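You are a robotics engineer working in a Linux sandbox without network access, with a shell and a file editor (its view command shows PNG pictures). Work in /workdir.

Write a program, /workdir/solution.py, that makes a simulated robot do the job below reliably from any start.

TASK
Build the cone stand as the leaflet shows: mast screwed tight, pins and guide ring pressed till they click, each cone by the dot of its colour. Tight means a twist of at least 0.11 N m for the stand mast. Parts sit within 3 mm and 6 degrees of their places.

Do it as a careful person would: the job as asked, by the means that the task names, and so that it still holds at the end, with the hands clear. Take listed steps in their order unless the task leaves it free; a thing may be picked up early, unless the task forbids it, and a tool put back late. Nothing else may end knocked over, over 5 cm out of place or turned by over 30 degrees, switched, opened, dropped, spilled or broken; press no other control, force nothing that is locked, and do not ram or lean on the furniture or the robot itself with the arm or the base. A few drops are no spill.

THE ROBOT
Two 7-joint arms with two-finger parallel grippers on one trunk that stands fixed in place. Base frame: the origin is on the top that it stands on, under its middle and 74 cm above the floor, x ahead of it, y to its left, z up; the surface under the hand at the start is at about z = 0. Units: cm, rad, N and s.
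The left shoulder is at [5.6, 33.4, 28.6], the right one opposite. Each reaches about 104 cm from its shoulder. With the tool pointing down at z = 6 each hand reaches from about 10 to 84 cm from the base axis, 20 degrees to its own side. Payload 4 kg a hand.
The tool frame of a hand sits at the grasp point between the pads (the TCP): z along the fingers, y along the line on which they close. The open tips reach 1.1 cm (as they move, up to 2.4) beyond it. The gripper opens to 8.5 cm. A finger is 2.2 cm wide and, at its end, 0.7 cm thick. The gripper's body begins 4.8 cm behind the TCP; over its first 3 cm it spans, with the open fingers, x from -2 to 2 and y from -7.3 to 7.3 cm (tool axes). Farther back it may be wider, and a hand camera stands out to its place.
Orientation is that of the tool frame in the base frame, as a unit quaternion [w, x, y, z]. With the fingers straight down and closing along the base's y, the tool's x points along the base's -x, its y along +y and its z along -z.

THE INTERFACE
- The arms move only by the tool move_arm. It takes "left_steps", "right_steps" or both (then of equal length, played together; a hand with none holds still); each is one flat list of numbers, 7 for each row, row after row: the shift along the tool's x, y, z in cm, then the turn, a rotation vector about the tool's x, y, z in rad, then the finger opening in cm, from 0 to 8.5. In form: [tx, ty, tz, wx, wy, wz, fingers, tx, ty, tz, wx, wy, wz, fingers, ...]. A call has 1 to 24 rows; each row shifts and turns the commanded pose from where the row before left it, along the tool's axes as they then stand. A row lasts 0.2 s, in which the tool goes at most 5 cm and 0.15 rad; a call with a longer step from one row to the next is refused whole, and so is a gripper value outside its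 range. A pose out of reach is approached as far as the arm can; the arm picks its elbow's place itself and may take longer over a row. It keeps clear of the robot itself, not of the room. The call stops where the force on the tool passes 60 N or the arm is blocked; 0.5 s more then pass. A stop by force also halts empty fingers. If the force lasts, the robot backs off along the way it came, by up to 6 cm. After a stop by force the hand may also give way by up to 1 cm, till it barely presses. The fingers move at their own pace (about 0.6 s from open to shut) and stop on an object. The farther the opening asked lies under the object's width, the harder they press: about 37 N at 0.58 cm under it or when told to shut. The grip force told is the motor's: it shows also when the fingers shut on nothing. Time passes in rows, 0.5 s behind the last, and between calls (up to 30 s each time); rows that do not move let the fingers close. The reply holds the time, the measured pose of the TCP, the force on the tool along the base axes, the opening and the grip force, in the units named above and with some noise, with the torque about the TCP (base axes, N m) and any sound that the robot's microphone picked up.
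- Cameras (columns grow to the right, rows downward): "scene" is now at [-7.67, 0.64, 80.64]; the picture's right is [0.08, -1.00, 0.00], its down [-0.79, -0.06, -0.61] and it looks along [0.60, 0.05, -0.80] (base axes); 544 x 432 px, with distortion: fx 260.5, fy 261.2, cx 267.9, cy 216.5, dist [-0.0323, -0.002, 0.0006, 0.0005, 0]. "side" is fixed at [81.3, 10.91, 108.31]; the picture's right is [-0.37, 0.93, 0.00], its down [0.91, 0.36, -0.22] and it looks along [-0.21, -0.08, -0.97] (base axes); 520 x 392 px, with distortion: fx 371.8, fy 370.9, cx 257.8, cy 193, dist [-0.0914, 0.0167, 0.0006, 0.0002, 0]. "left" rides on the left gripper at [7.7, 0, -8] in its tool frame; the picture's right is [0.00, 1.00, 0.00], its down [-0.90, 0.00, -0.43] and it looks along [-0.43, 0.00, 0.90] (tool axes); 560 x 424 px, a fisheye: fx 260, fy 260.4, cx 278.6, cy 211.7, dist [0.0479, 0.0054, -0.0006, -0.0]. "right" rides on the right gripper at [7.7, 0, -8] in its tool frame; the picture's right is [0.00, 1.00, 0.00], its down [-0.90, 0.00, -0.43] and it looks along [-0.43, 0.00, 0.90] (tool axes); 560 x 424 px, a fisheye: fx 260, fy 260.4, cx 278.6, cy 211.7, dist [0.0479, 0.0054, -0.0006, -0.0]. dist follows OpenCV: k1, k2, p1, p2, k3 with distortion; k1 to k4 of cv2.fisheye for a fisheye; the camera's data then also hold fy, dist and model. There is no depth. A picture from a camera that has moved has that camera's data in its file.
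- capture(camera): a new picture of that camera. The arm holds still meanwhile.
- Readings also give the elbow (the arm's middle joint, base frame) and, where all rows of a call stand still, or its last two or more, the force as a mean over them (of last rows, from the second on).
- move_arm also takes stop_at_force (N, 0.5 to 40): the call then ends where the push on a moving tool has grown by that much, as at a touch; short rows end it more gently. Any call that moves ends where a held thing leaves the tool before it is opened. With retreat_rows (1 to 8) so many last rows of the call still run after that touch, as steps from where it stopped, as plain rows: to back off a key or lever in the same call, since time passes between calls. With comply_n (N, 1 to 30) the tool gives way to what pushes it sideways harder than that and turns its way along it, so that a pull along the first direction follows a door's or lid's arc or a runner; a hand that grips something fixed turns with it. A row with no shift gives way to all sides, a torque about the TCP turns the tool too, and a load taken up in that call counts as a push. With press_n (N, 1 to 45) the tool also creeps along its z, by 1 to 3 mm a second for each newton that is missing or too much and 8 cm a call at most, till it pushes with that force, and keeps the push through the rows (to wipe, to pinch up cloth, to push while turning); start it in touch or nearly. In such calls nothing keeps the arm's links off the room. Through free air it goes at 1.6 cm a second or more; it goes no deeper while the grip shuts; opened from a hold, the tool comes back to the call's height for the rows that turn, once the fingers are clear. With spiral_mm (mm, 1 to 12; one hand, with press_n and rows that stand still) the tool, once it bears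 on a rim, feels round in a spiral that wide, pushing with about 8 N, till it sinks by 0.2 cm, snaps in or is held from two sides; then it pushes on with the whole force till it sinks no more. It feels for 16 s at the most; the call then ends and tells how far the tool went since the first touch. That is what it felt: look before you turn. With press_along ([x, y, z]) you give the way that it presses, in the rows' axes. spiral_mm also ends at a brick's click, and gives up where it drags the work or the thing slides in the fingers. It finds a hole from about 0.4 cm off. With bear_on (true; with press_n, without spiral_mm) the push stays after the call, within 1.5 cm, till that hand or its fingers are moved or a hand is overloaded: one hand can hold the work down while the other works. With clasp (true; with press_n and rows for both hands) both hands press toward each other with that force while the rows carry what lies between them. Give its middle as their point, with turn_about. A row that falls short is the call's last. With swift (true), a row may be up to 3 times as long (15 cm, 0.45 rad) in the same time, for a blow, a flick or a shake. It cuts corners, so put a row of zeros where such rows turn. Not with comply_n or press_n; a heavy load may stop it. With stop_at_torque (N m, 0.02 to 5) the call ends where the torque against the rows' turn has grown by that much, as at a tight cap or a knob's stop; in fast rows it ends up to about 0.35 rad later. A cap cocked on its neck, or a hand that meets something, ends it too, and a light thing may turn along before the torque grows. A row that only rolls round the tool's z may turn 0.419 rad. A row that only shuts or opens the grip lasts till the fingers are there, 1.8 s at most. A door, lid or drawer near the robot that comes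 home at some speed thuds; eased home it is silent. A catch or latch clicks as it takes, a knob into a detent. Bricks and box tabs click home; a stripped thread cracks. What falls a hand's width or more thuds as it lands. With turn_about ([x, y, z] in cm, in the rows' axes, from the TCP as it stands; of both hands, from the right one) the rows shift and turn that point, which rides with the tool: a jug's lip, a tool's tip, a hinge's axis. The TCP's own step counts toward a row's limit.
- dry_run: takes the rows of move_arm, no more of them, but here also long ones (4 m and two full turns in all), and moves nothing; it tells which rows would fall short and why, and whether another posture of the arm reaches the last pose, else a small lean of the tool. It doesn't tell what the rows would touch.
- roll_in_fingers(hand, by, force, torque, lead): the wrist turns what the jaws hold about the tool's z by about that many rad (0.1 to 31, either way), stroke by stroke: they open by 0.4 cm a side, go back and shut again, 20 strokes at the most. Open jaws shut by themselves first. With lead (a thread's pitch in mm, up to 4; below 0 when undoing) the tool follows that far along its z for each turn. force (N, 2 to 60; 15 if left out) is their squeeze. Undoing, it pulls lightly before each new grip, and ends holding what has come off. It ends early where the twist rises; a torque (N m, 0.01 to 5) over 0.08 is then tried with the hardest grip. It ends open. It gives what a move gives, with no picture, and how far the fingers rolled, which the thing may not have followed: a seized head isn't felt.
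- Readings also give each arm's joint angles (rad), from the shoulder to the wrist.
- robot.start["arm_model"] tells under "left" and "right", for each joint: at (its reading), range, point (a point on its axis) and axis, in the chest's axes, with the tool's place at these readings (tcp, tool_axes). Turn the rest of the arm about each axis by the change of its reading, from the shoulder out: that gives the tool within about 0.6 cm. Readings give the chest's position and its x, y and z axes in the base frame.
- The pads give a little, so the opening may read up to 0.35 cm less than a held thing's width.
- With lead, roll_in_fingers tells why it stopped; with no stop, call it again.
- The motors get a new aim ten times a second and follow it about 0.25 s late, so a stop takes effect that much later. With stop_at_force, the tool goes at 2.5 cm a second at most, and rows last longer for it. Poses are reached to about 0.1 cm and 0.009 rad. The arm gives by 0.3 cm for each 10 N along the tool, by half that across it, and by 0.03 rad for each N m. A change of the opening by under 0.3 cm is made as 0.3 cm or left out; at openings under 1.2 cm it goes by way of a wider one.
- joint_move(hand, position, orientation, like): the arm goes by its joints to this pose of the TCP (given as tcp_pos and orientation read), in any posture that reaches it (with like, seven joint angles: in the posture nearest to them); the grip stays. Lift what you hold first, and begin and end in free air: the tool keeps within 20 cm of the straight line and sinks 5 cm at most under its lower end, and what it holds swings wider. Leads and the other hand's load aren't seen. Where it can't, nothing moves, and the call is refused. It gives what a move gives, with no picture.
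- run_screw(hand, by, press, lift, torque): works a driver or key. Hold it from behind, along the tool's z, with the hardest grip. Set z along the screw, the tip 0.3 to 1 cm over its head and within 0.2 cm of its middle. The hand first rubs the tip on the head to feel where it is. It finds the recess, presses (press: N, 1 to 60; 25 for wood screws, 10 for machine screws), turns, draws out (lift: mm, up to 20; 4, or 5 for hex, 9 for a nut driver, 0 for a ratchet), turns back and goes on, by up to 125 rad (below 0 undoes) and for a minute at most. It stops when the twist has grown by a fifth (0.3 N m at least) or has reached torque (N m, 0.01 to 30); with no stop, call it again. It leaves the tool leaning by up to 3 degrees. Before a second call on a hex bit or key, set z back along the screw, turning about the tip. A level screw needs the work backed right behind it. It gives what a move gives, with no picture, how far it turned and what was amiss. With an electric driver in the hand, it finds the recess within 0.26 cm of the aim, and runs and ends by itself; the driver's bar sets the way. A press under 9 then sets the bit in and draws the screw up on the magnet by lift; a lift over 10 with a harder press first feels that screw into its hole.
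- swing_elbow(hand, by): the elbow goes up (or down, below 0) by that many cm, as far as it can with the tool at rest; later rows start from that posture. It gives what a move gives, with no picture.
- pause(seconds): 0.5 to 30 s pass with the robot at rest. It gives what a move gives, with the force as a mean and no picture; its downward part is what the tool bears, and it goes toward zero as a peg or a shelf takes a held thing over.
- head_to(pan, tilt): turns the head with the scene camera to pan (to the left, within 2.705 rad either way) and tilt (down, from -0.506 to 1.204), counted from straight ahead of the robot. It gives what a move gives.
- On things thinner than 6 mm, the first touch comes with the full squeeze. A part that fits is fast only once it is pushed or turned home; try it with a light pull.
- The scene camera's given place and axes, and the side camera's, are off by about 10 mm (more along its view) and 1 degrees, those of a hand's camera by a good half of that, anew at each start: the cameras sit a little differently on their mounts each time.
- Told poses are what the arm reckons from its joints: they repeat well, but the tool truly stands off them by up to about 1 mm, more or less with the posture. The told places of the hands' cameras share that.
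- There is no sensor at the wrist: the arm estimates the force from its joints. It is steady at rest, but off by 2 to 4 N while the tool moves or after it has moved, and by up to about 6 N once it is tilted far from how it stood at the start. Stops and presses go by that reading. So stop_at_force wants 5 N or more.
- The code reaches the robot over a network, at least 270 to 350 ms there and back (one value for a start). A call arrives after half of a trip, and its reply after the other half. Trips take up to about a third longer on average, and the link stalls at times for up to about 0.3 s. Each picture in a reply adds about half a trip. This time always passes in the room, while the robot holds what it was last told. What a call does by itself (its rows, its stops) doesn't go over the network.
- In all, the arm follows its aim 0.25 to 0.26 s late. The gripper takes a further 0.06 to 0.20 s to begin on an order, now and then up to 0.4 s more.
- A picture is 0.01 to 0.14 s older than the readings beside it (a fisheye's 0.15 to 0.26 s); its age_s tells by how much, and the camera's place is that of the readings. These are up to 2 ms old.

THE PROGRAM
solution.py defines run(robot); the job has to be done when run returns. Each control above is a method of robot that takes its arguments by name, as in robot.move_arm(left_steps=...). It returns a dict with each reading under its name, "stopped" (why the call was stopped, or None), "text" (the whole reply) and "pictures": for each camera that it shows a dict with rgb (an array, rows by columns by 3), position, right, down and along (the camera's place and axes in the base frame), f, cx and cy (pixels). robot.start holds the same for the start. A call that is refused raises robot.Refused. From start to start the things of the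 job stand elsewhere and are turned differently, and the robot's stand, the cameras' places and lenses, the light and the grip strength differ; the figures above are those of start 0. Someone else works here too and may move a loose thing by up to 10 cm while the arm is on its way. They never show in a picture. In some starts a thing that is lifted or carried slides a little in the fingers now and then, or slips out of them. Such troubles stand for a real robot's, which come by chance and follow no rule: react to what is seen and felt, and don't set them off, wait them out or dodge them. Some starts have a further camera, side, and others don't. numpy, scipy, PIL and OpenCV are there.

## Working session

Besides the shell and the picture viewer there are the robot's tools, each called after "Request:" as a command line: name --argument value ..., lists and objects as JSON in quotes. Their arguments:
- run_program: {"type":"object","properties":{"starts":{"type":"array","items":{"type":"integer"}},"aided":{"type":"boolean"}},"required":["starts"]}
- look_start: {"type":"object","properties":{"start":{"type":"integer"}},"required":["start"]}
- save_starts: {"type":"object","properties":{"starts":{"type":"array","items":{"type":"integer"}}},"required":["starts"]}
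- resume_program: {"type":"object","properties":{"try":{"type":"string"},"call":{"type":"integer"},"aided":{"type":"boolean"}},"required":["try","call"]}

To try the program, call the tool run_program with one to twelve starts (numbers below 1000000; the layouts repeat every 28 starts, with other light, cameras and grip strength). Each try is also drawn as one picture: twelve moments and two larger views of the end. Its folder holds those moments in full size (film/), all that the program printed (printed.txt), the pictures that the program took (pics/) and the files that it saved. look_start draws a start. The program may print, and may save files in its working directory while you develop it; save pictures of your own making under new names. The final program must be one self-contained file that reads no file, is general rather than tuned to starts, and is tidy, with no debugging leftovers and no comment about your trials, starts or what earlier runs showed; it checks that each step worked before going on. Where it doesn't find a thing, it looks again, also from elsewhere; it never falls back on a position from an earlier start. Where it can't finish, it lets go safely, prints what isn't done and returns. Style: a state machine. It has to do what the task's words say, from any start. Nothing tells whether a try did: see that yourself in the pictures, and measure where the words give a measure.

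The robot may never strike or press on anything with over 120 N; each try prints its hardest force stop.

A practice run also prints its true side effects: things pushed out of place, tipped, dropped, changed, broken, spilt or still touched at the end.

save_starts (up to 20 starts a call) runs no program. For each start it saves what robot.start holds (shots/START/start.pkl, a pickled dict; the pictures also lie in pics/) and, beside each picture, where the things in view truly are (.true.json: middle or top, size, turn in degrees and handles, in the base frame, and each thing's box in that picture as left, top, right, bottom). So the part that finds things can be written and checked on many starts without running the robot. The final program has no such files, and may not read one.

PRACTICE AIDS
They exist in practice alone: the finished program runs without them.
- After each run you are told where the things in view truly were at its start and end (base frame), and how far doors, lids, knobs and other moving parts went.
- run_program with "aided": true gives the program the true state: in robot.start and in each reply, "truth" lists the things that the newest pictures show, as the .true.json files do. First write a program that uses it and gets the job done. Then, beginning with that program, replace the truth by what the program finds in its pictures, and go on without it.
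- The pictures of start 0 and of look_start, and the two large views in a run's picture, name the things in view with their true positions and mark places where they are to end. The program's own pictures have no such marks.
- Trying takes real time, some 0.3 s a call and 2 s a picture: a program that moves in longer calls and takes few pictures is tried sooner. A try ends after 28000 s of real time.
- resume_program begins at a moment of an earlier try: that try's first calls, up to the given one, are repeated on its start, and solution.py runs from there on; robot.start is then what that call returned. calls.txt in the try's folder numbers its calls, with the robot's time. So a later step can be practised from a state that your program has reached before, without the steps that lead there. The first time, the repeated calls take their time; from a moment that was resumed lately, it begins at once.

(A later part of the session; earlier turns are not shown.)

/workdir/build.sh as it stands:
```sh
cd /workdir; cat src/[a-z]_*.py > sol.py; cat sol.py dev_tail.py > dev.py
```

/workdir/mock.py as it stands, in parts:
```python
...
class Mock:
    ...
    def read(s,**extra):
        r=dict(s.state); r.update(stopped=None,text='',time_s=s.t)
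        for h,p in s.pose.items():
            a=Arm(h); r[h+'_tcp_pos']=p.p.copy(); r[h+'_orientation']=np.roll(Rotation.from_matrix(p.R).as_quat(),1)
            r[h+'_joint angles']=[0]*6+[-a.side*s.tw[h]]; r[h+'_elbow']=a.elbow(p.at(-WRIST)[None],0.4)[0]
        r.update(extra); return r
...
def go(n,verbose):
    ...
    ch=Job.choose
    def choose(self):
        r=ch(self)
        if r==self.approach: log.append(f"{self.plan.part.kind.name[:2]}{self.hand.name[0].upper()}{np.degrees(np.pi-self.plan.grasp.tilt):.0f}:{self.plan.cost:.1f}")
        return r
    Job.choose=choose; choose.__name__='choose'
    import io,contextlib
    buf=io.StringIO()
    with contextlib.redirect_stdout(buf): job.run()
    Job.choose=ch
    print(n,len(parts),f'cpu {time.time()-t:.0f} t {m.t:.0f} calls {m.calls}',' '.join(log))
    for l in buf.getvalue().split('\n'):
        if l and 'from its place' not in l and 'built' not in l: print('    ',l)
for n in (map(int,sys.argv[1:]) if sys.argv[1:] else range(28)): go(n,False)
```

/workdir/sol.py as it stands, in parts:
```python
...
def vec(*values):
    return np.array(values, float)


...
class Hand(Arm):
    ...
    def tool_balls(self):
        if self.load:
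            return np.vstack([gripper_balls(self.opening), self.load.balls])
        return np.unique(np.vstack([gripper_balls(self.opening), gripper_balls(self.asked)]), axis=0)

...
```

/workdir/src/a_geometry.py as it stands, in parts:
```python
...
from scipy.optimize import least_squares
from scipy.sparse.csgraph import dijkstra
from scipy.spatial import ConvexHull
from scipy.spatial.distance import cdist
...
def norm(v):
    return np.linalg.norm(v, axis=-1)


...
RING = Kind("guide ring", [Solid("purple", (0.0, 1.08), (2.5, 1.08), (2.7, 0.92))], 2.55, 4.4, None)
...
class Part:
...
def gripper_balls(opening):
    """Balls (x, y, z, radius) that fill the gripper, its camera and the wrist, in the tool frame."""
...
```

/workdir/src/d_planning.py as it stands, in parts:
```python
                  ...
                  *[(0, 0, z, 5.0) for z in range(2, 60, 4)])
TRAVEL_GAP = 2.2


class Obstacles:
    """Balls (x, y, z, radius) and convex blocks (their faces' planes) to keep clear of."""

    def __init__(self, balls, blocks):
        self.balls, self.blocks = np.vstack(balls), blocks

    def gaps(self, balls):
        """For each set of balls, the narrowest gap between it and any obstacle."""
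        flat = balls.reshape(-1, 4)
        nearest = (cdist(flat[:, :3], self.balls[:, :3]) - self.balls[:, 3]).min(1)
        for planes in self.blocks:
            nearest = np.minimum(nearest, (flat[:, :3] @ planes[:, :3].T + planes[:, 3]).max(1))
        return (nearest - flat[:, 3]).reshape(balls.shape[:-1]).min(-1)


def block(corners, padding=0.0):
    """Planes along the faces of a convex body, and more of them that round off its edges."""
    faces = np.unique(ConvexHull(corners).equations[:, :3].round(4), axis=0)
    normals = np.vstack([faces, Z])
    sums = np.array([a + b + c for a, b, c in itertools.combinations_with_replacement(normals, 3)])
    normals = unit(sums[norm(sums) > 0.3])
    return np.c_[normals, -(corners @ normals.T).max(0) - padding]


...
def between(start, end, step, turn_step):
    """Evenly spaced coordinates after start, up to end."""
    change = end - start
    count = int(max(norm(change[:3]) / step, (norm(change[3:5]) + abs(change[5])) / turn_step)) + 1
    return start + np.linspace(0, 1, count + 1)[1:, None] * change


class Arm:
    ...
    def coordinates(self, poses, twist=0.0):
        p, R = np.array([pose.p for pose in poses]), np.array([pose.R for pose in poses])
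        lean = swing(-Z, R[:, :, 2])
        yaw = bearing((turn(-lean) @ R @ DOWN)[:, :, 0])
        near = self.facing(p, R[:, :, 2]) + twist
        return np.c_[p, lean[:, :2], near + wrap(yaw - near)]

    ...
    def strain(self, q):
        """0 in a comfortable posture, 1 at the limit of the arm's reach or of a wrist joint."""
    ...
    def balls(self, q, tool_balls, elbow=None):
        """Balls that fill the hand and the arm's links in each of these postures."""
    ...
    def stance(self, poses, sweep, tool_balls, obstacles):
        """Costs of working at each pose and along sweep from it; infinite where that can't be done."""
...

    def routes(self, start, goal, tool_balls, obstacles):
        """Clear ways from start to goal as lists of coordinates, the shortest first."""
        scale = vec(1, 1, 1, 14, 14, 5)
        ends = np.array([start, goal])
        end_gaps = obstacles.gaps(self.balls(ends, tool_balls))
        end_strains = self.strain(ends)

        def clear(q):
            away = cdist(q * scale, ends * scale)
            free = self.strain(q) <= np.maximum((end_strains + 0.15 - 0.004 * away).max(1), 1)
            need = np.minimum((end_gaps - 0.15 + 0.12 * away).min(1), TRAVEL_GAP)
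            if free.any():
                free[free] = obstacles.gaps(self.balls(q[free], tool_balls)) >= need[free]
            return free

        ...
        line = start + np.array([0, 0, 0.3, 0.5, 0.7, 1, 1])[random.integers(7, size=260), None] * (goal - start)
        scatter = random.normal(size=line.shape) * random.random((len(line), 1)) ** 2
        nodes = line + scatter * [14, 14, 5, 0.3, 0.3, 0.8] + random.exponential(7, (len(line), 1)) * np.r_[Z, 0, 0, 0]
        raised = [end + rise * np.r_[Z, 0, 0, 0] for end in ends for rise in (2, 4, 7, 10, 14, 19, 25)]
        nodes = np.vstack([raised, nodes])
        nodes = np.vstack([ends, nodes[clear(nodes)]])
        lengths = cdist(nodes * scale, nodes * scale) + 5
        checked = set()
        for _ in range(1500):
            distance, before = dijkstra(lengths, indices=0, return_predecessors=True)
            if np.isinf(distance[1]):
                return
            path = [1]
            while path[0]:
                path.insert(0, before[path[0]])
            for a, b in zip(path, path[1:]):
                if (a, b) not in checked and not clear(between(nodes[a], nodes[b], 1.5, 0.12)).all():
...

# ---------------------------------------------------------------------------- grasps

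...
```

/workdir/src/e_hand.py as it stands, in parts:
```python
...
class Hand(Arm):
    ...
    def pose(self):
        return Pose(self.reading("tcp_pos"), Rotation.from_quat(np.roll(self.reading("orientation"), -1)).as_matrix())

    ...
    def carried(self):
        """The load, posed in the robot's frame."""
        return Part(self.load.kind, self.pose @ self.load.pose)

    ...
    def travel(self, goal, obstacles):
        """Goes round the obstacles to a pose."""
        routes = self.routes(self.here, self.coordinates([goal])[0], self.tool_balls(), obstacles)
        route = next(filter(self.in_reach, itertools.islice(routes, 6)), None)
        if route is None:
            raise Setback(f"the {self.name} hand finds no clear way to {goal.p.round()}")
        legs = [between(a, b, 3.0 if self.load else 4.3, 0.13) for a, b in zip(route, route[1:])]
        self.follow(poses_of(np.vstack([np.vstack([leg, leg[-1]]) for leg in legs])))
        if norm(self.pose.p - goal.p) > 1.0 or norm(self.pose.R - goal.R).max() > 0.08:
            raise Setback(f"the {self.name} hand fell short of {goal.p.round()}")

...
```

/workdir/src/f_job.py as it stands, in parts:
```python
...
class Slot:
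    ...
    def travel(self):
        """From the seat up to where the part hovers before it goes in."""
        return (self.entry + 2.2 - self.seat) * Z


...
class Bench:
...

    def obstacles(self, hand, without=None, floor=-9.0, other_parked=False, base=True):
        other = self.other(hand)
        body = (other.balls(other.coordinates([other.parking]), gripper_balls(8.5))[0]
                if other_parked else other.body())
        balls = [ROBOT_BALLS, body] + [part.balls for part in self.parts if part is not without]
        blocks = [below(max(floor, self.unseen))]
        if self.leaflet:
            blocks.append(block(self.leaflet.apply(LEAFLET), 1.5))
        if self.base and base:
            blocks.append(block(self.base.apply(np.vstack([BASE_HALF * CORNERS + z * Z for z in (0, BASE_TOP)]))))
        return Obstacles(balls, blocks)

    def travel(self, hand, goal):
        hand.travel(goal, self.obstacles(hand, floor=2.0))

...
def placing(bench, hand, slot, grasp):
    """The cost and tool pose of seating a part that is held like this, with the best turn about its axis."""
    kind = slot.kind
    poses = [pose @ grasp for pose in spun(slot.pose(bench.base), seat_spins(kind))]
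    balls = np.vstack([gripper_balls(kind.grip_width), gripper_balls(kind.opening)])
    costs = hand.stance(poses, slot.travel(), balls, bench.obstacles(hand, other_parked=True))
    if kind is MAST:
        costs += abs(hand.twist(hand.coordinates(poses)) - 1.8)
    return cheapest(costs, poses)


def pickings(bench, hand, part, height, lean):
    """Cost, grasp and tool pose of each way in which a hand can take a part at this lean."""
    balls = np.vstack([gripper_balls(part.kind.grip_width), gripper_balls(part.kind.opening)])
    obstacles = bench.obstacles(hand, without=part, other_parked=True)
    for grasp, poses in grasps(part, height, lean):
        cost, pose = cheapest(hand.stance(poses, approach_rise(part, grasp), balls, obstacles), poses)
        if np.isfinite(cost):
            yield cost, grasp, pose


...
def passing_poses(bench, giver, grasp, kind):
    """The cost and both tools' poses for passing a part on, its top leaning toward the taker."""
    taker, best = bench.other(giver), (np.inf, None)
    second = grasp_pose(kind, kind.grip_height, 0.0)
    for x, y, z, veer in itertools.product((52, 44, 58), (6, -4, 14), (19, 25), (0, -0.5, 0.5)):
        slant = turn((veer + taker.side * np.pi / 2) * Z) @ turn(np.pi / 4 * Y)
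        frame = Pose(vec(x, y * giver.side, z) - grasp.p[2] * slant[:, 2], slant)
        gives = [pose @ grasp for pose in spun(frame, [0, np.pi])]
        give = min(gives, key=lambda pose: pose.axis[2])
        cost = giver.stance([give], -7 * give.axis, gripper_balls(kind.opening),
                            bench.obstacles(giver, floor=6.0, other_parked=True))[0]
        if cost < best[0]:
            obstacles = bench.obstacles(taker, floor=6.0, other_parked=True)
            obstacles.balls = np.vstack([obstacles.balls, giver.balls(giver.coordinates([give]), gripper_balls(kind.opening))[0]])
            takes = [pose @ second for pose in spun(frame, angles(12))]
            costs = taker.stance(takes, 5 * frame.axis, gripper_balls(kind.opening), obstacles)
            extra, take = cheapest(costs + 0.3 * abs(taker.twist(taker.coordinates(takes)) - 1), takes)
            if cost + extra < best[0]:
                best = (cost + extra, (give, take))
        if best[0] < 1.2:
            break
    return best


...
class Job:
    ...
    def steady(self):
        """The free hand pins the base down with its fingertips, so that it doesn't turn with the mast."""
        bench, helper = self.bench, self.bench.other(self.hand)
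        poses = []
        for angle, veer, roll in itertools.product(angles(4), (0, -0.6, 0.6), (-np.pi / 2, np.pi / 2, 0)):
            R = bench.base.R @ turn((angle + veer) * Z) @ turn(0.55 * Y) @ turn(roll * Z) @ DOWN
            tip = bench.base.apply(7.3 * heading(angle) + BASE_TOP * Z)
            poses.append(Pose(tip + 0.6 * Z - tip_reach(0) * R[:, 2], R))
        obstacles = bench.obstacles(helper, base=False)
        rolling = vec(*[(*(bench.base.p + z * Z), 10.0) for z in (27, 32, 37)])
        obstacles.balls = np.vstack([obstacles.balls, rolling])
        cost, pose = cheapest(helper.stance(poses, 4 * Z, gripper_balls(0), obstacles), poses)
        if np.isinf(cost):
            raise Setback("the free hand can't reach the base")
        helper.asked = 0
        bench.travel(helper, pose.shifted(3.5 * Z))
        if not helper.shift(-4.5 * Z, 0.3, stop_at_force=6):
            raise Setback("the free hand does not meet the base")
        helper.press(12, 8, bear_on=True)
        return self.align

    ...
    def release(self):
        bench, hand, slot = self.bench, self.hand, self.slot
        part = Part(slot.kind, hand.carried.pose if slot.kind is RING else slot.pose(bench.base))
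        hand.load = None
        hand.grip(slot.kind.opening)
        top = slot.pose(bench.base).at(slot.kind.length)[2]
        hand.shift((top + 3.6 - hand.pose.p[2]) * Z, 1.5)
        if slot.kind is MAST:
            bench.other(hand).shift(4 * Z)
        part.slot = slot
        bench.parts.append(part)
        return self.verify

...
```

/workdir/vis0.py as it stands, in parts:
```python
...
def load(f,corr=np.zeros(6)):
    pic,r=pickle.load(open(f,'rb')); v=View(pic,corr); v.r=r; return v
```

```bash
cd /workdir && cat > prof.py <<'EOF'
import faulthandler,sys; faulthandler.dump_traceback_later(40,exit=True)
sys.argv=['mock.py']+sys.argv[1:]; exec(open('mock.py').read())
EOF
python prof.py 1 2>&1 | tail -12
```

```text
Timeout (0:00:40)!
Thread 0x00007f36c4ce7780 (most recent call first):
  File "/workdir/dev.py", line 928 in routes
  File "/workdir/dev.py", line 1106 in travel
  File "/workdir/dev.py", line 1191 in travel
  File "/workdir/dev.py", line 1520 in carry
  File "/workdir/dev.py", line 1357 in run
  File "<string>", line 60 in go
  File "<string>", line 65 in <module>
  File "/workdir/prof.py", line 2 in <module>
```

```bash
cd /workdir && sed -i 's/for _ in range(1500):/for _ in range(500):/' src/d_planning.py && sh build.sh && python - <<'EOF'
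s=open('mock.py').read()
s=s.replace("for n in (map","""_tr=Hand.travel
def tr(self,goal,obs):
    t=time.time()
    try: return _tr(self,goal,obs)
    finally:
        if time.time()-t>1.5:
            ends=np.array([self.here,self.coordinates([goal])[0]])
            sys.stderr.write(f'slow {time.time()-t:.1f} {self.name} {self.load and self.load.kind.name} {ends.round(2).tolist()} {obs.gaps(self.balls(ends,self.tool_balls())).round(1)} {self.strain(ends).round(2)}\\n')
Hand.travel=tr
for n in (map""")
open('mock.py','w').write(s)
EOF
python prof.py 1 2>&1 | tail -22
```

```text
slow 2.5 left pin [[51.8, 42.7, 13.17, 0.0, -0.0, 3.14], [54.95, -3.1, 11.74, 0.0, -0.0, 1.47]] [3. 2.] [0. 0.]
slow 2.6 left pin [[51.8, 42.7, 14.17, 0.0, -0.0, 3.14], [54.95, -3.1, 11.74, 0.0, -0.0, 1.47]] [3. 2.] [0. 0.]
slow 2.9 left pin [[51.8, 42.7, 15.17, 0.0, -0.0, 3.14], [54.95, -3.1, 11.74, 0.0, -0.0, 1.47]] [3. 2.] [0. 0.]
slow 1.9 left pin [[54.95, -3.1, 11.74, -0.0, -0.0, 1.47], [54.95, -3.1, 11.74, 0.0, -0.0, 1.47]] [1.9 2. ] [0. 0.]
slow 2.1 left None [[54.95, -3.1, 13.0, 0.0, -0.0, 1.47], [47.6, 42.7, 13.17, 0.0, -0.0, 3.14]] [1.7 1.7] [0. 0.]
slow 2.0 left None [[54.95, -3.1, 18.0, 0.0, -0.0, 1.47], [48.56, 40.38, 29.64, 0.0, -0.0, 1.96]] [2.2 7.6] [0. 0.]
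slow 2.1 left pin [[45.0, -2.05, 11.74, 0.0, 0.0, 1.47], [45.0, -2.05, 11.74, 0.0, -0.0, 1.47]] [2. 2.] [0. 0.]
slow 2.7 right holder [[61.2, -38.6, 8.4, 0.0, -0.0, 2.09], [56.0, 6.85, 15.81, 0.0, -0.0, 3.3]] [1.8 1.8] [0.   0.29]
slow 1.9 right None [[56.0, 6.85, 9.9, -0.0, 0.0, 3.3], [59.2, -29.7, 8.4, 0.0, -0.0, 2.62]] [1.1 2.3] [0.09 0.  ]
Timeout (0:00:40)!
Thread 0x00007fb5b6eb4780 (most recent call first):
  <invalid frame>
```

```bash
cd /workdir && sed -i 's/with contextlib.redirect_stdout(buf): job.run()/with contextlib.redirect_stdout(sys.stderr if __import__("os").environ.get("V") else buf): job.run()/' mock.py && (V=1 timeout 100 python -m cProfile -o prof.out mock.py 1 2>&1 | head -50); python - <<'EOF'
import numpy as np,time
from scipy.spatial.distance import cdist
a=np.random.rand(30000,3);b=np.random.rand(500,3);r=np.random.rand(500)
t=time.time(); (cdist(a,b)-r).min(1); print(time.time()-t)
t=time.time(); (a@b[:84].T+r[:84]).max(1); print(time.time()-t)
EOF
```

```text
mast: 0.00 cm from its place
pin: 0.00 cm from its place
slow 3.1 left pin [[51.8, 42.7, 13.17, 0.0, -0.0, 3.14], [54.95, -3.1, 11.74, 0.0, -0.0, 1.47]] [3. 2.] [0. 0.]
carry: the left hand finds no clear way to [55. -3. 12.]
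slow 3.2 left pin [[51.8, 42.7, 14.17, 0.0, -0.0, 3.14], [54.95, -3.1, 11.74, 0.0, -0.0, 1.47]] [3. 2.] [0. 0.]
carry: the left hand finds no clear way to [55. -3. 12.]
slow 2.9 left pin [[51.8, 42.7, 15.17, 0.0, -0.0, 3.14], [54.95, -3.1, 11.74, 0.0, -0.0, 1.47]] [3. 2.] [0. 0.]
carry: the left hand finds no clear way to [55. -3. 12.]
slow 2.7 left pin [[54.95, -3.1, 11.74, -0.0, -0.0, 1.47], [54.95, -3.1, 11.74, 0.0, -0.0, 1.47]] [1.9 2. ] [0. 0.]
pin: 0.00 cm from its place
slow 2.8 left None [[54.95, -3.1, 13.0, 0.0, -0.0, 1.47], [47.6, 42.7, 13.17, 0.0, -0.0, 3.14]] [1.7 1.7] [0. 0.]
approach: the left hand finds no clear way to [48. 43. 13.]
slow 2.3 left None [[54.95, -3.1, 18.0, 0.0, -0.0, 1.47], [48.56, 40.38, 29.64, 0.0, -0.0, 1.96]] [2.2 7.6] [0. 0.]
survey: the left hand finds no clear way to [49. 40. 30.]
pin: 0.00 cm from its place
slow 2.3 left pin [[45.0, -2.05, 11.74, 0.0, 0.0, 1.47], [45.0, -2.05, 11.74, 0.0, -0.0, 1.47]] [2. 2.] [0. 0.]
pin: 0.00 cm from its place
slow 3.6 right holder [[61.2, -38.6, 8.4, 0.0, -0.0, 2.09], [56.0, 6.85, 15.81, 0.0, -0.0, 3.3]] [1.8 1.8] [0.   0.29]
carry: the right hand finds no clear way to [56.  7. 16.]
holder: 0.00 cm from its place
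slow 2.0 right None [[56.0, 6.85, 9.9, -0.0, 0.0, 3.3], [59.2, -29.7, 8.4, 0.0, -0.0, 2.62]] [1.1 2.3] [0.09 0.  ]
approach: the right hand finds no clear way to [ 59. -30.   8.]
holder: 0.00 cm from its place
slow 1.9 right None [[59.5, -14.5, 8.4, 0.0, -0.0, 3.67], [59.5, -14.5, 8.4, 0.0, -0.0, 3.67]] [2.3 2.3] [0. 0.]
slow 3.4 right holder [[59.5, -14.5, 8.4, -0.0, 0.0, 3.67], [46.05, 7.9, 15.81, -0.0, 0.0, 4.87]] [1.8 1.8] [0. 0.]
carry: the right hand finds no clear way to [46.  8. 16.]
slow 3.5 right holder [[59.5, -14.5, 15.81, -0.0, 0.0, 3.67], [46.05, 7.9, 15.81, -0.0, 0.0, 4.87]] [6.3 1.8] [0. 0.]
carry: the right hand finds no clear way to [46.  8. 16.]
slow 3.2 right holder [[59.5, -14.5, 16.81, -0.0, 0.0, 3.67], [46.05, 7.9, 15.81, -0.0, 0.0, 4.87]] [6.8 1.8] [0. 0.]
carry: the right hand finds no clear way to [46.  8. 16.]
slow 2.6 right holder [[59.5, -14.5, 17.81, -0.0, 0.0, 3.67], [46.05, 7.9, 15.81, -0.0, 0.0, 4.87]] [7.1 1.8] [0. 0.]
carry: the right hand finds no clear way to [46.  8. 16.]
slow 2.3 right holder [[59.5, -14.5, 18.81, 0.0, -0.0, 3.67], [46.05, 7.9, 15.81, -0.0, 0.0, 4.87]] [7.1 1.8] [0. 0.]
carry: the right hand finds no clear way to [46.  8. 16.]
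slow 2.3 right holder [[59.5, -14.5, 19.81, -0.0, 0.0, 3.67], [46.05, 7.9, 15.81, -0.0, 0.0, 4.87]] [7.1 1.8] [0. 0.]
carry: the right hand finds no clear way to [46.  8. 16.]
slow 2.3 right holder [[59.5, -14.5, 20.81, -0.0, 0.0, 3.67], [46.05, 7.9, 15.81, -0.0, 0.0, 4.87]] [7.1 1.8] [0. 0.]
carry: the right hand finds no clear way to [46.  8. 16.]
Not done: holder, holder, blue cone, red cone, yellow cone, green cone, guide ring
1 13 cpu 70 t 360 calls 161 maL90:0.3 piL0:0.9 piL0:0.9 piL0:1.1 piL0:1.1 piL0:0.5 hoR0:4.2 hoR0:4.0 hoR0:4.0 hoR0:4.1
0.2568058967590332
0.01196599006652832
```

```bash
cd /workdir && python - <<'EOF'
s=open('src/d_planning.py').read()
a=s.index('class Obstacles:'); b=s.index('def block(')
s=s[:a]+'''class Obstacles:
    """Groups of balls (x, y, z, radius) and convex blocks (their planes) to keep clear of."""

    def __init__(self, groups, blocks):
        self.groups, self.blocks = groups, blocks

    def gaps(self, balls):
        """For each set of balls, the narrowest gap between it and any obstacle, up to 5."""
        centres, radii = balls.reshape(-1, 4)[:, :3], balls[..., 3].ravel()
        nearest = radii + 5
        middles = np.array([group[:, :3].mean(0) for group in self.groups])
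        for group, middle, away in zip(self.groups, middles, cdist(middles, centres)):
            near = away - (norm(group[:, :3] - middle) + group[:, 3]).max() < nearest
            distances = (cdist(group[:, :3], centres[near]) - group[:, 3:]).min(0)
            nearest[near] = np.minimum(nearest[near], distances)
        for planes in self.blocks:
            nearest = np.minimum(nearest, (planes[:, :3] @ centres.T + planes[:, 3:]).max(0))
        return (nearest - radii).reshape(balls.shape[:-1]).min(-1)


'''+s[b:]
s=s.replace("TRAVEL_GAP = 2.2","TRAVEL_GAP = 1.7").replace("end_gaps - 0.15 + 0.12 * away","end_gaps - 0.2 + 0.03 * away")
open('src/d_planning.py','w').write(s)
s=open('src/f_job.py').read()
s=s.replace("without=None, floor","without=(), floor").replace("if part is not without]","if part not in without]").replace("without=part,","without=[part],")
s=s.replace('''    costs = hand.stance(poses, slot.travel(), balls, bench.obstacles(hand, other_parked=True))
''','''    beneath = [part for part in bench.parts if part.slot and np.array_equal(part.slot.place, slot.place)]
    costs = hand.stance(poses, slot.travel(), balls, bench.obstacles(hand, beneath, other_parked=True))
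''')
s=s.replace('''            obstacles.balls = np.vstack([obstacles.balls, giver.balls(giver.coordinates([give]), gripper_balls(kind.opening))[0]])
''','''            obstacles.groups.append(giver.balls(giver.coordinates([give]), gripper_balls(kind.opening))[0])
''')
s=s.replace('''        rolling = vec(*[(*(bench.base.p + z * Z), 10.0) for z in (27, 32, 37)])
        obstacles.balls = np.vstack([obstacles.balls, rolling])
''','''        obstacles.groups.append(vec(*[(*(bench.base.p + z * Z), 10.0) for z in (27, 32, 37)]))
''')
open('src/f_job.py','w').write(s)
EOF
sh build.sh; export OMP_NUM_THREADS=1 OPENBLAS_NUM_THREADS=1; timeout 500 python mock.py 1 0 8 17 23
```

```text
1 13 cpu 34 t 359 calls 158 maL90:0.3 piL0:0.9 piL0:0.9 piL0:1.1 piL0:1.1 piL0:0.5 hoR0:0.7 hoR0:0.5 hoR0:0.5 hoR0:0.7
     approach: the left hand finds no clear way to [48. 43. 13.]
     approach: the right hand finds no clear way to [ 59. -30.   8.]
     carry: the right hand finds no clear way to [46.  8. 16.]
     carry: the right hand finds no clear way to [46.  8. 16.]
     carry: the right hand finds no clear way to [46.  8. 16.]
     carry: the right hand finds no clear way to [46.  8. 16.]
     carry: the right hand finds no clear way to [46.  8. 16.]
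     carry: the right hand finds no clear way to [46.  8. 16.]
     carry: the right hand finds no clear way to [46.  8. 16.]
     Not done: holder, holder, blue cone, red cone, yellow cone, green cone, guide ring
0 13 cpu 22 t 207 calls 82 maL90:0.5 piL0:1.5 piL0:2.2 piL0:2.2
     approach: the left hand finds no clear way to [44. 42. 13.]
     carry: the left hand finds no clear way to [63. -3. 12.]
     carry: the left hand finds no clear way to [63. -3. 12.]
     carry: the left hand finds no clear way to [63. -3. 12.]
     carry: the left hand finds no clear way to [63. -3. 12.]
     carry: the left hand finds no clear way to [63. -3. 12.]
     carry: the left hand finds no clear way to [63. -3. 12.]
     Not done: pin, pin, pin, holder, holder, holder, holder, blue cone, red cone, yellow cone, green cone, guide ring
8 13 cpu 22 t 211 calls 88 maL90:0.6 piL0:1.1 piL7:1.8 piL21:2.4
     carry: the left hand finds no clear way to [47. -9. 12.]
     carry: the left hand finds no clear way to [47. -9. 12.]
     carry: the left hand finds no clear way to [47. -9. 12.]
     carry: the left hand finds no clear way to [47. -9. 12.]
     carry: the left hand finds no clear way to [47. -9. 12.]
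     carry: the left hand finds no clear way to [47. -9. 12.]
     carry: the left hand finds no clear way to [47. -9. 12.]
     Not done: pin, pin, holder, holder, holder, holder, blue cone, red cone, yellow cone, green cone, guide ring
17 13 cpu 67 t 918 calls 378 maL90:0.4 piL0:0.9 piL0:1.1 piL7:1.9 piL7:1.9 piL21:1.9 hoR0:0.7 hoL0:0.9 hoL0:1.0 hoL21:2.4 hoL21:2.4 hoL21:2.4 hoL21:2.4 grR0:0.6 yeL7:1.7 blL0:0.6 reL0:0.5 reL0:0.5 guL0:0.0 guL0:0.0
     carry: the left hand finds no clear way to [50. -9. 12.]
     carry: the left hand finds no clear way to [50. -9. 12.]
     carry: the left hand finds no clear way to [50. -9. 12.]
     carry: the left hand finds no clear way to [50. -9. 12.]
     approach: the left hand finds no clear way to [74. 29. 13.]
     survey: the left hand finds no clear way to [66. 27. 29.]
     carry: the left hand finds no clear way to [50.  5. 16.]
     carry: the left hand finds no clear way to [50.  5. 16.]
     approach: the left hand finds no clear way to [ 23. -34.   8.]
     approach: the left hand finds no clear way to [ 23. -34.   8.]
     approach: the left hand finds no clear way to [ 23. -34.   8.]
     carry: the left hand finds no clear way to [50.  5. 20.]
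     approach: the left hand finds no clear way to [ 26. -14.  14.]
     approach: the left hand finds no clear way to [60. 19.  7.]
     verify: the guide ring is not home
     choose: no guide ring is found within reach
     choose: no guide ring is found within reach
     choose: no guide ring is found within reach
     choose: no guide ring is found within reach
     choose: no guide ring is found within reach
     Not done: guide ring
23 13 cpu 57 t 522 calls 216 maR90:0.6 piR0:0.9 piR0:0.9 piR0:0.9 piR0:0.9 piR0:0.9 piR0:0.9 piR0:0.9 piR0:0.9 piR0:0.9 piR0:0.9 piR0:1.0 hoR0:0.8 hoR0:0.8 hoR0:1.0 hoR0:2.2 hoR21:2.9 hoR21:2.9
     approach: the right hand finds no clear way to [22. 25. 13.]
     approach: the right hand finds no clear way to [22. 25. 13.]
     approach: the right hand finds no clear way to [22. 25. 13.]
     approach: the right hand finds no clear way to [22. 25. 13.]
     approach: the right hand finds no clear way to [20. 21. 13.]
     approach: the right hand finds no clear way to [17. 18. 13.]
     approach: the right hand finds no clear way to [17. 18. 13.]
     approach: the right hand finds no clear way to [ 66. -10.   8.]
     survey: the right hand finds no clear way to [ 60. -15.  26.]
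     approach: the right hand finds no clear way to [ 84. -24.   8.]
     carry: the right hand finds no clear way to [40. -6. 16.]
     carry: the right hand finds no clear way to [40. -6. 16.]
     carry: the right hand finds no clear way to [40. -6. 16.]
     carry: the right hand finds no clear way to [40. -6. 16.]
     carry: the right hand finds no clear way to [40. -6. 16.]
     carry: the right hand finds no clear way to [40. -6. 16.]
     Not done: holder, blue cone, red cone, yellow cone, green cone, guide ringslow 1.6 left pin [[54.95, -3.1, 11.74, -0.0, -0.0, 1.47], [54.95, -3.1, 11.74, 0.0, -0.0, 1.47]] [1.9 2. ] [0. 0.]
slow 2.2 left None [[54.95, -3.1, 13.0, 0.0, -0.0, 1.47], [47.6, 42.7, 13.17, 0.0, -0.0, 3.14]] [1.7 1.7] [0. 0.]
slow 2.2 right holder [[56.0, 6.85, 15.81, 0.0, -0.0, 4.61], [56.0, 6.85, 15.81, 0.0, -0.0, 4.61]] [1.8 1.8] [0.29 0.29]
slow 2.0 right None [[56.0, 6.85, 9.9, -0.0, 0.0, 4.61], [59.2, -29.7, 8.4, 0.0, -0.0, 2.62]] [1.8 2.3] [0.09 0.  ]
slow 2.2 right holder [[59.5, -14.5, 8.4, -0.0, 0.0, 3.67], [46.05, 7.9, 15.81, -0.0, -0.0, 4.61]] [1.8 1.8] [0. 0.]
slow 2.4 right holder [[59.5, -14.5, 15.81, -0.0, 0.0, 3.67], [46.05, 7.9, 15.81, -0.0, -0.0, 4.61]] [5.  1.8] [0. 0.]
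slow 2.2 right holder [[59.5, -14.5, 16.81, -0.0, 0.0, 3.67], [46.05, 7.9, 15.81, -0.0, -0.0, 4.61]] [5.  1.8] [0. 0.]
slow 2.2 right holder [[59.5, -14.5, 17.81, -0.0, 0.0, 3.67], [46.05, 7.9, 15.81, -0.0, -0.0, 4.61]] [5.  1.8] [0. 0.]
slow 2.1 right holder [[59.5, -14.5, 18.81, -0.0, 0.0, 3.67], [46.05, 7.9, 15.81, -0.0, -0.0, 4.61]] [5.  1.8] [0. 0.]
slow 2.4 right holder [[59.5, -14.5, 19.81, 0.0, -0.0, 3.67], [46.05, 7.9, 15.81, -0.0, -0.0, 4.61]] [5.  1.8] [0. 0.]
slow 2.4 right holder [[59.5, -14.5, 20.81, -0.0, 0.0, 3.67], [46.05, 7.9, 15.81, -0.0, -0.0, 4.61]] [5.  1.8] [0. 0.]
slow 2.1 left None [[66.51, 6.19, 13.0, 0.0, 0.0, 2.79], [43.9, 42.5, 13.17, 0.0, -0.0, 3.14]] [1.7 1.7] [0.49 0.  ]
slow 2.2 left pin [[43.9, 42.5, 13.17, 0.0, -0.0, 3.14], [63.09, -3.21, 11.74, 0.0, -0.0, 1.22]] [3.  1.9] [0.   0.66]
slow 2.4 left pin [[43.9, 42.5, 14.17, 0.0, -0.0, 3.14], [63.09, -3.21, 11.74, 0.0, -0.0, 1.22]] [3.  1.9] [0.   0.66]
slow 2.5 left pin [[43.9, 42.5, 15.17, 0.0, -0.0, 3.14], [63.09, -3.21, 11.74, 0.0, -0.0, 1.22]] [3.  1.9] [0.   0.66]
slow 2.4 left pin [[43.9, 42.5, 16.17, 0.0, -0.0, 3.14], [63.09, -3.21, 11.74, 0.0, -0.0, 1.22]] [3.  1.9] [0.   0.66]
slow 2.4 left pin [[43.9, 42.5, 17.17, 0.0, -0.0, 3.14], [63.09, -3.21, 11.74, 0.0, -0.0, 1.22]] [3.2 1.9] [0.   0.66]
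slow 2.5 left pin [[43.9, 42.5, 18.17, 0.0, -0.0, 3.14], [63.09, -3.21, 11.74, 0.0, -0.0, 1.22]] [3.5 1.9] [0.   0.66]
slow 2.5 left pin [[76.06, 27.84, 13.17, -0.27, -0.27, 2.36], [47.44, -9.18, 11.71, 0.12, -0.36, 3.46]] [3.  1.9] [0. 0.]
slow 2.7 left pin [[76.06, 27.84, 14.17, -0.27, -0.27, 2.36], [47.44, -9.18, 11.71, 0.12, -0.36, 3.46]] [3.1 1.9] [0. 0.]
slow 2.4 left pin [[76.06, 27.84, 15.17, -0.27, -0.27, 2.36], [47.44, -9.18, 11.71, 0.12, -0.36, 3.46]] [3.1 1.9] [0. 0.]
slow 2.4 left pin [[76.06, 27.84, 16.17, -0.27, -0.27, 2.36], [47.44, -9.18, 11.71, 0.12, -0.36, 3.46]] [3.1 1.9] [0. 0.]
slow 2.2 left pin [[76.06, 27.84, 17.17, -0.27, -0.27, 2.36], [47.44, -9.18, 11.71, 0.12, -0.36, 3.46]] [3.3 1.9] [0. 0.]
slow 2.2 left pin [[76.06, 27.84, 18.17, -0.27, -0.27, 2.36], [47.44, -9.18, 11.71, 0.12, -0.36, 3.46]] [3.6 1.9] [0.02 0.  ]
slow 2.6 left pin [[76.06, 27.84, 19.17, -0.27, -0.27, 2.36], [47.44, -9.18, 11.71, 0.12, -0.36, 3.46]] [4.1 1.9] [0.06 0.  ]
slow 2.2 left pin [[70.6, 31.4, 13.17, 0.0, -0.0, 2.36], [49.58, -8.97, 11.74, 0.0, -0.0, 0.77]] [3.1 2. ] [0.27 0.  ]
slow 2.2 left pin [[70.6, 31.4, 14.17, 0.0, -0.0, 2.36], [49.58, -8.97, 11.74, 0.0, -0.0, 0.77]] [3. 2.] [0.3 0. ]
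slow 1.9 left pin [[70.6, 31.4, 15.17, 0.0, -0.0, 2.36], [49.58, -8.97, 11.74, 0.0, -0.0, 0.77]] [3.1 2. ] [0.34 0.  ]
slow 2.1 left pin [[70.6, 31.4, 16.17, 0.0, -0.0, 2.36], [49.58, -8.97, 11.74, 0.0, -0.0, 0.77]] [3.1 2. ] [0.37 0.  ]
slow 2.1 left None [[49.58, -8.97, 13.0, 0.0, -0.0, 0.77], [73.67, 28.56, 13.17, -0.11, -0.06, 5.24]] [1.7 1.7] [0.   0.41]
slow 2.0 left None [[49.58, -8.97, 18.0, 0.0, -0.0, 0.77], [66.49, 26.51, 28.6, -0.02, -0.3, 1.57]] [2.2 5. ] [0. 0.]
slow 2.5 left holder [[27.6, -27.1, 8.4, 0.0, -0.0, 0.26], [49.82, 5.17, 15.81, 0.0, -0.0, 3.91]] [1.8 1.8] [0.04 0.  ]
slow 2.6 left holder [[27.6, -27.1, 15.81, 0.0, -0.0, 0.26], [49.82, 5.17, 15.81, 0.0, -0.0, 3.91]] [4.  1.8] [0.27 0.  ]
slow 2.4 left holder [[49.82, 5.17, 15.81, -0.0, -0.0, 3.91], [49.82, 5.17, 15.81, 0.0, -0.0, 3.91]] [1.8 1.8] [0. 0.]
slow 2.2 left None [[49.82, 5.17, 9.9, 0.0, -0.0, 3.91], [22.75, -33.62, 8.4, -0.36, -0.1, 1.83]] [1.8 2.2] [0. 0.]
slow 2.4 left None [[49.82, 5.17, 14.9, 0.0, -0.0, 3.91], [22.75, -33.62, 8.4, -0.36, -0.1, 1.83]] [2.  2.2] [0. 0.]
slow 2.4 left None [[49.82, 5.17, 19.9, 0.0, 0.0, 3.91], [22.75, -33.62, 8.4, -0.36, -0.1, 1.83]] [2.4 2.2] [0. 0.]
slow 1.9 left None [[26.0, 56.0, 33.0, -0.0, -0.0, 3.94], [26.0, 56.0, 33.0, 0.0, -0.0, 3.94]] [5. 5.] [0. 0.]
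slow 2.3 left blue cone [[21.3, -19.8, 14.2, 0.0, 0.0, 1.05], [49.82, 5.17, 20.28, -0.0, -0.0, 3.91]] [2.8 1.5] [0. 0.]
slow 2.2 left blue cone [[49.82, 5.17, 20.28, -0.0, -0.0, 3.91], [49.82, 5.17, 20.28, -0.0, -0.0, 3.91]] [1.5 1.5] [0. 0.]
slow 2.1 left None [[49.82, 5.17, 16.0, 0.0, 0.0, 3.91], [25.8, -14.2, 14.2, 0.0, -0.0, 0.26]] [2.2 3.2] [0. 0.]
slow 2.5 left None [[42.63, -1.78, 16.0, -0.0, -0.0, 0.77], [60.0, 19.2, 7.01, 0.0, -0.0, 4.03]] [2.2 2.4] [0. 0.]
slow 2.6 right None [[52.58, -12.69, 7.45, 0.54, 0.09, 3.31], [22.4, 24.6, 13.17, 0.0, -0.0, 3.93]] [1.5 1.4] [0. 0.]
slow 2.4 right None [[52.58, -12.69, 12.45, 0.54, 0.09, 3.31], [22.4, 24.6, 13.17, 0.0, -0.0, 3.93]] [3.7 1.7] [0. 0.]
slow 2.5 right None [[52.58, -12.69, 17.45, 0.54, 0.09, 3.31], [22.4, 24.6, 13.17, 0.0, -0.0, 3.93]] [3.9 1.7] [0. 0.]
slow 2.4 right None [[52.58, -12.69, 22.45, 0.54, 0.09, 3.31], [22.4, 24.6, 13.17, 0.0, -0.0, 3.93]] [3.5 1.7] [0. 0.]
slow 1.7 right pin [[54.37, -6.32, 11.74, 0.0, -0.0, 3.91], [54.37, -6.32, 11.74, 0.0, -0.0, 3.91]] [1.9 2. ] [0. 0.]
slow 2.3 right None [[54.37, -6.32, 13.0, 0.0, -0.0, 3.91], [19.7, 21.4, 13.17, 0.0, -0.0, 3.93]] [1.7 1.7] [0. 0.]
slow 2.2 right None [[47.18, -13.27, 13.0, 0.0, -0.0, 2.34], [17.0, 18.2, 13.17, 0.0, -0.0, 6.28]] [1.7 1.7] [0. 0.]
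slow 2.4 right None [[47.18, -13.27, 18.0, -0.0, 0.0, 2.34], [17.0, 18.2, 13.17, 0.0, -0.0, 6.28]] [2.2 1.7] [0. 0.]
slow 2.0 right None [[40.23, -6.08, 13.0, 0.0, -0.0, 5.48], [66.1, -9.9, 8.4, 0.0, -0.0, 4.97]] [1.7 1.6] [0.   0.11]
slow 2.4 right None [[40.23, -6.08, 18.0, 0.0, -0.0, 5.48], [60.33, -14.84, 25.97, 0.11, -0.28, 1.96]] [2.2 5. ] [0. 0.]
slow 1.7 right None [[73.4, -23.2, 8.4, -0.0, 0.0, 4.19], [73.4, -23.2, 8.4, 0.0, -0.0, 4.19]] [2.3 2.3] [0.63 0.63]
slow 1.7 right holder [[47.42, 0.87, 15.81, 0.0, -0.0, 5.48], [47.42, 0.87, 15.81, 0.0, -0.0, 5.48]] [1.8 1.8] [0. 0.]
slow 1.8 right None [[47.42, 0.87, 9.9, 0.0, -0.0, 5.48], [83.62, -23.85, 8.4, 0.1, -0.36, 3.4]] [1.8 2.2] [0.   0.42]
slow 2.4 right holder [[83.62, -23.85, 8.4, 0.1, -0.36, 3.4], [40.1, -5.94, 15.77, -0.27, -0.26, 2.34]] [1.8 1.8] [0.42 0.  ]
slow 2.3 right holder [[83.62, -23.85, 15.77, 0.1, -0.36, 3.4], [40.1, -5.94, 15.77, -0.27, -0.26, 2.34]] [5.  1.8] [0.61 0.  ]
slow 2.2 right holder [[83.62, -23.85, 16.77, 0.1, -0.36, 3.4], [40.1, -5.94, 15.77, -0.27, -0.26, 2.34]] [5.  1.8] [0.64 0.  ]
slow 2.3 right holder [[83.62, -23.85, 17.77, 0.1, -0.36, 3.4], [40.1, -5.94, 15.77, -0.27, -0.26, 2.34]] [5.  1.8] [0.68 0.  ]
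slow 2.1 right holder [[83.62, -23.85, 18.77, 0.1, -0.36, 3.4], [40.1, -5.94, 15.77, -0.27, -0.26, 2.34]] [5.  1.8] [0.72 0.  ]
slow 2.2 right holder [[83.62, -23.85, 19.77, 0.1, -0.36, 3.4], [40.1, -5.94, 15.77, -0.27, -0.26, 2.34]] [5.  1.8] [0.76 0.  ]
```

```bash
cd /workdir && python - <<'EOF'
s=open('src/d_planning.py').read()
a=s.index('    def routes(self'); b=s.index('# ---------------------------------------------------------------------------- grasps')
s=s[:a].rstrip()+'''


class Router:
    """Finds clear ways between two postures by growing a tree from each of them."""

    SCALE = vec(1, 1, 1, 16, 16, 6)

    def __init__(self, arm, start, goal, tool_balls, obstacles):
        self.arm, self.tool_balls, self.obstacles = arm, tool_balls, obstacles
        self.ends = np.array([start, goal])
        gaps = obstacles.gaps(arm.balls(self.ends, tool_balls))
        self.end_gaps, self.end_strains = np.minimum(gaps, 0.7 * gaps) - 0.1, arm.strain(self.ends)
        self.random = np.random.default_rng(0)

    def clear(self, q):
        """Near an end, as little room will do as there is at that end."""
        level = self.SCALE * [1, 1, 0.1, 1, 1, 1]
        away = cdist(q * level, self.ends * level)
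        free = self.arm.strain(q) <= np.maximum((self.end_strains + 0.15 - 0.004 * away).max(1), 1)
        need = np.minimum((self.end_gaps + 0.1 * away).min(1), TRAVEL_GAP)
        if free.any():
            free[free] = self.obstacles.gaps(self.arm.balls(q[free], self.tool_balls)) >= need[free]
        return free

    def joined(self, a, b):
        return self.clear(between(a, b, 1.2, 0.1)).all()

    def length(self, path):
        return norm(np.diff(path, axis=0) * self.SCALE).sum() + 3 * len(path)

    def grow(self, tree, target):
        """Extends the nearest branch toward the target; returns it and whether it got there."""
        branch = tree[norm((np.array([branch[-1] for branch in tree]) - target) * self.SCALE).argmin()]
        q = between(branch[-1], target, 1.2, 0.1)
        count = np.r_[self.clear(q), False].argmin()
        if count == len(q) or count > 2:
            branch = branch + [q[-1] if count == len(q) else q[count - 2]]
            tree.append(branch)
        return branch, count == len(q)

    def connect(self):
        trees = [[[end]] for end in self.ends]
        for i in range(600):
            near, far = trees[i % 2], trees[1 - i % 2]
            origin = near[self.random.integers(len(near))][-1]
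            turning = self.random.random() ** 2
            scatter = self.random.normal(size=6) * [12, 12, 6, 0.3 * turning, 0.3 * turning, 1.2 * turning]
            branch, _ = self.grow(near, origin + (scatter if i % 6 > 1 else 0) + vec(0, 0, self.random.uniform(0, 14), 0, 0, 0))
            other, met = self.grow(far, branch[-1])
            if met:
                return (branch + other[-2::-1])[::1 - 2 * (i % 2)]
        return None

    def shortened(self, path):
        for _ in range(25 * (len(path) - 2)):
            i, j = np.sort(self.random.integers(len(path) - 1, size=2))
            s, t = np.clip(self.random.uniform([-0.6, 0], [1, 1.6]), 0, 1)
            a, b = path[i] + s * (path[i + 1] - path[i]), path[j] + t * (path[j + 1] - path[j])
            trial = path[:i + 1] + [a] * bool(s > 0) + [b] * bool(t < 1) + path[j + 1:]
            if i < j and self.length(trial) < self.length(path) - 0.3 and self.joined(a, b):
                path = trial
        return path

    def routes(self):
        """Lists of postures from start to goal, short ones first."""
        if self.joined(*self.ends):
            yield list(self.ends)
        for _ in range(2):
            paths = itertools.takewhile(bool, (self.connect() for _ in range(3)))
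            yield from sorted(map(self.shortened, paths), key=self.length)


'''+s[b:]
s=s.replace("TRAVEL_GAP = 1.7","TRAVEL_GAP = 2.4")
open('src/d_planning.py','w').write(s)
s=open('src/a_geometry.py').read()
s=s.replace("from scipy.sparse.csgraph import dijkstra\n","")
open('src/a_geometry.py','w').write(s)
s=open('src/e_hand.py').read()
s=s.replace('''        routes = self.routes(self.here, self.coordinates([goal])[0], self.tool_balls(), obstacles)
        route = next(filter(self.in_reach, itertools.islice(routes, 6)), None)
''','''        router = Router(self, self.here, self.coordinates([goal])[0], self.tool_balls(), obstacles)
        route = next(filter(self.in_reach, router.routes()), None)
''')
open('src/e_hand.py','w').write(s)
s=open('src/f_job.py').read()
s=s.replace("part = Part(slot.kind, hand.carried.pose if slot.kind is RING else slot.pose(bench.base))","part = Part(slot.kind, slot.pose(bench.base))")
open('src/f_job.py','w').write(s)
s=open('mock.py').read()
s=s.replace("time.time()-t>1.5","time.time()-t>4")
open('mock.py','w').write(s)
EOF
sh build.sh; export OMP_NUM_THREADS=1 OPENBLAS_NUM_THREADS=1; timeout 500 python mock.py 1 0 8 17 23 2>&1 | cut -c1-250 | uniq | head -60
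```

```text
1 14 cpu 15 t 519 calls 226 maL90:0.3 piL0:0.9 piL0:0.9 piL0:1.1 piL0:0.5 hoR0:0.7 hoR0:0.5 hoR0:0.7 hoR7:1.9 grL0:0.6 yeR0:0.5 blR0:0.5 reR0:0.6 guL0:0.0
0 14 cpu 18 t 552 calls 234 maL90:0.5 piL0:1.5 piL0:2.2 piL0:0.9 piL0:0.5 hoL21:2.9 hoR0:1.1 hoR7:1.4 hoR0:1.5 yeL36:4.0 reR7:1.1 grL7:1.0 blR0:0.6 guL7:0.7
8 14 cpu 20 t 522 calls 224 maL90:0.6 piL0:1.1 piL7:1.8 piL21:2.4 piL21:2.0 hoR0:0.7 hoL0:0.8 hoL0:1.1 hoL21:2.5 grR0:0.5 blL0:0.7 yeL21:2.2 reL0:0.5 guL0:0.2
17 14 cpu 16 t 536 calls 229 maL90:0.4 piL0:0.9 piL0:1.1 piL7:1.9 piL21:1.9 hoR0:0.7 hoL0:0.9 hoL0:1.0 hoL21:2.4 grR0:0.6 yeL7:1.7 blL0:0.6 reL0:0.5 guL0:0.0
23 14 cpu 20 t 526 calls 229 maR90:0.6 piR0:0.9 piR0:0.9 piR0:0.9 piR0:1.0 hoR0:0.8 hoR0:1.0 hoR0:2.2 hoR21:2.9 yeR14:1.6 reR0:0.7 grR0:0.5 blR0:0.6 guL0:0.1
```

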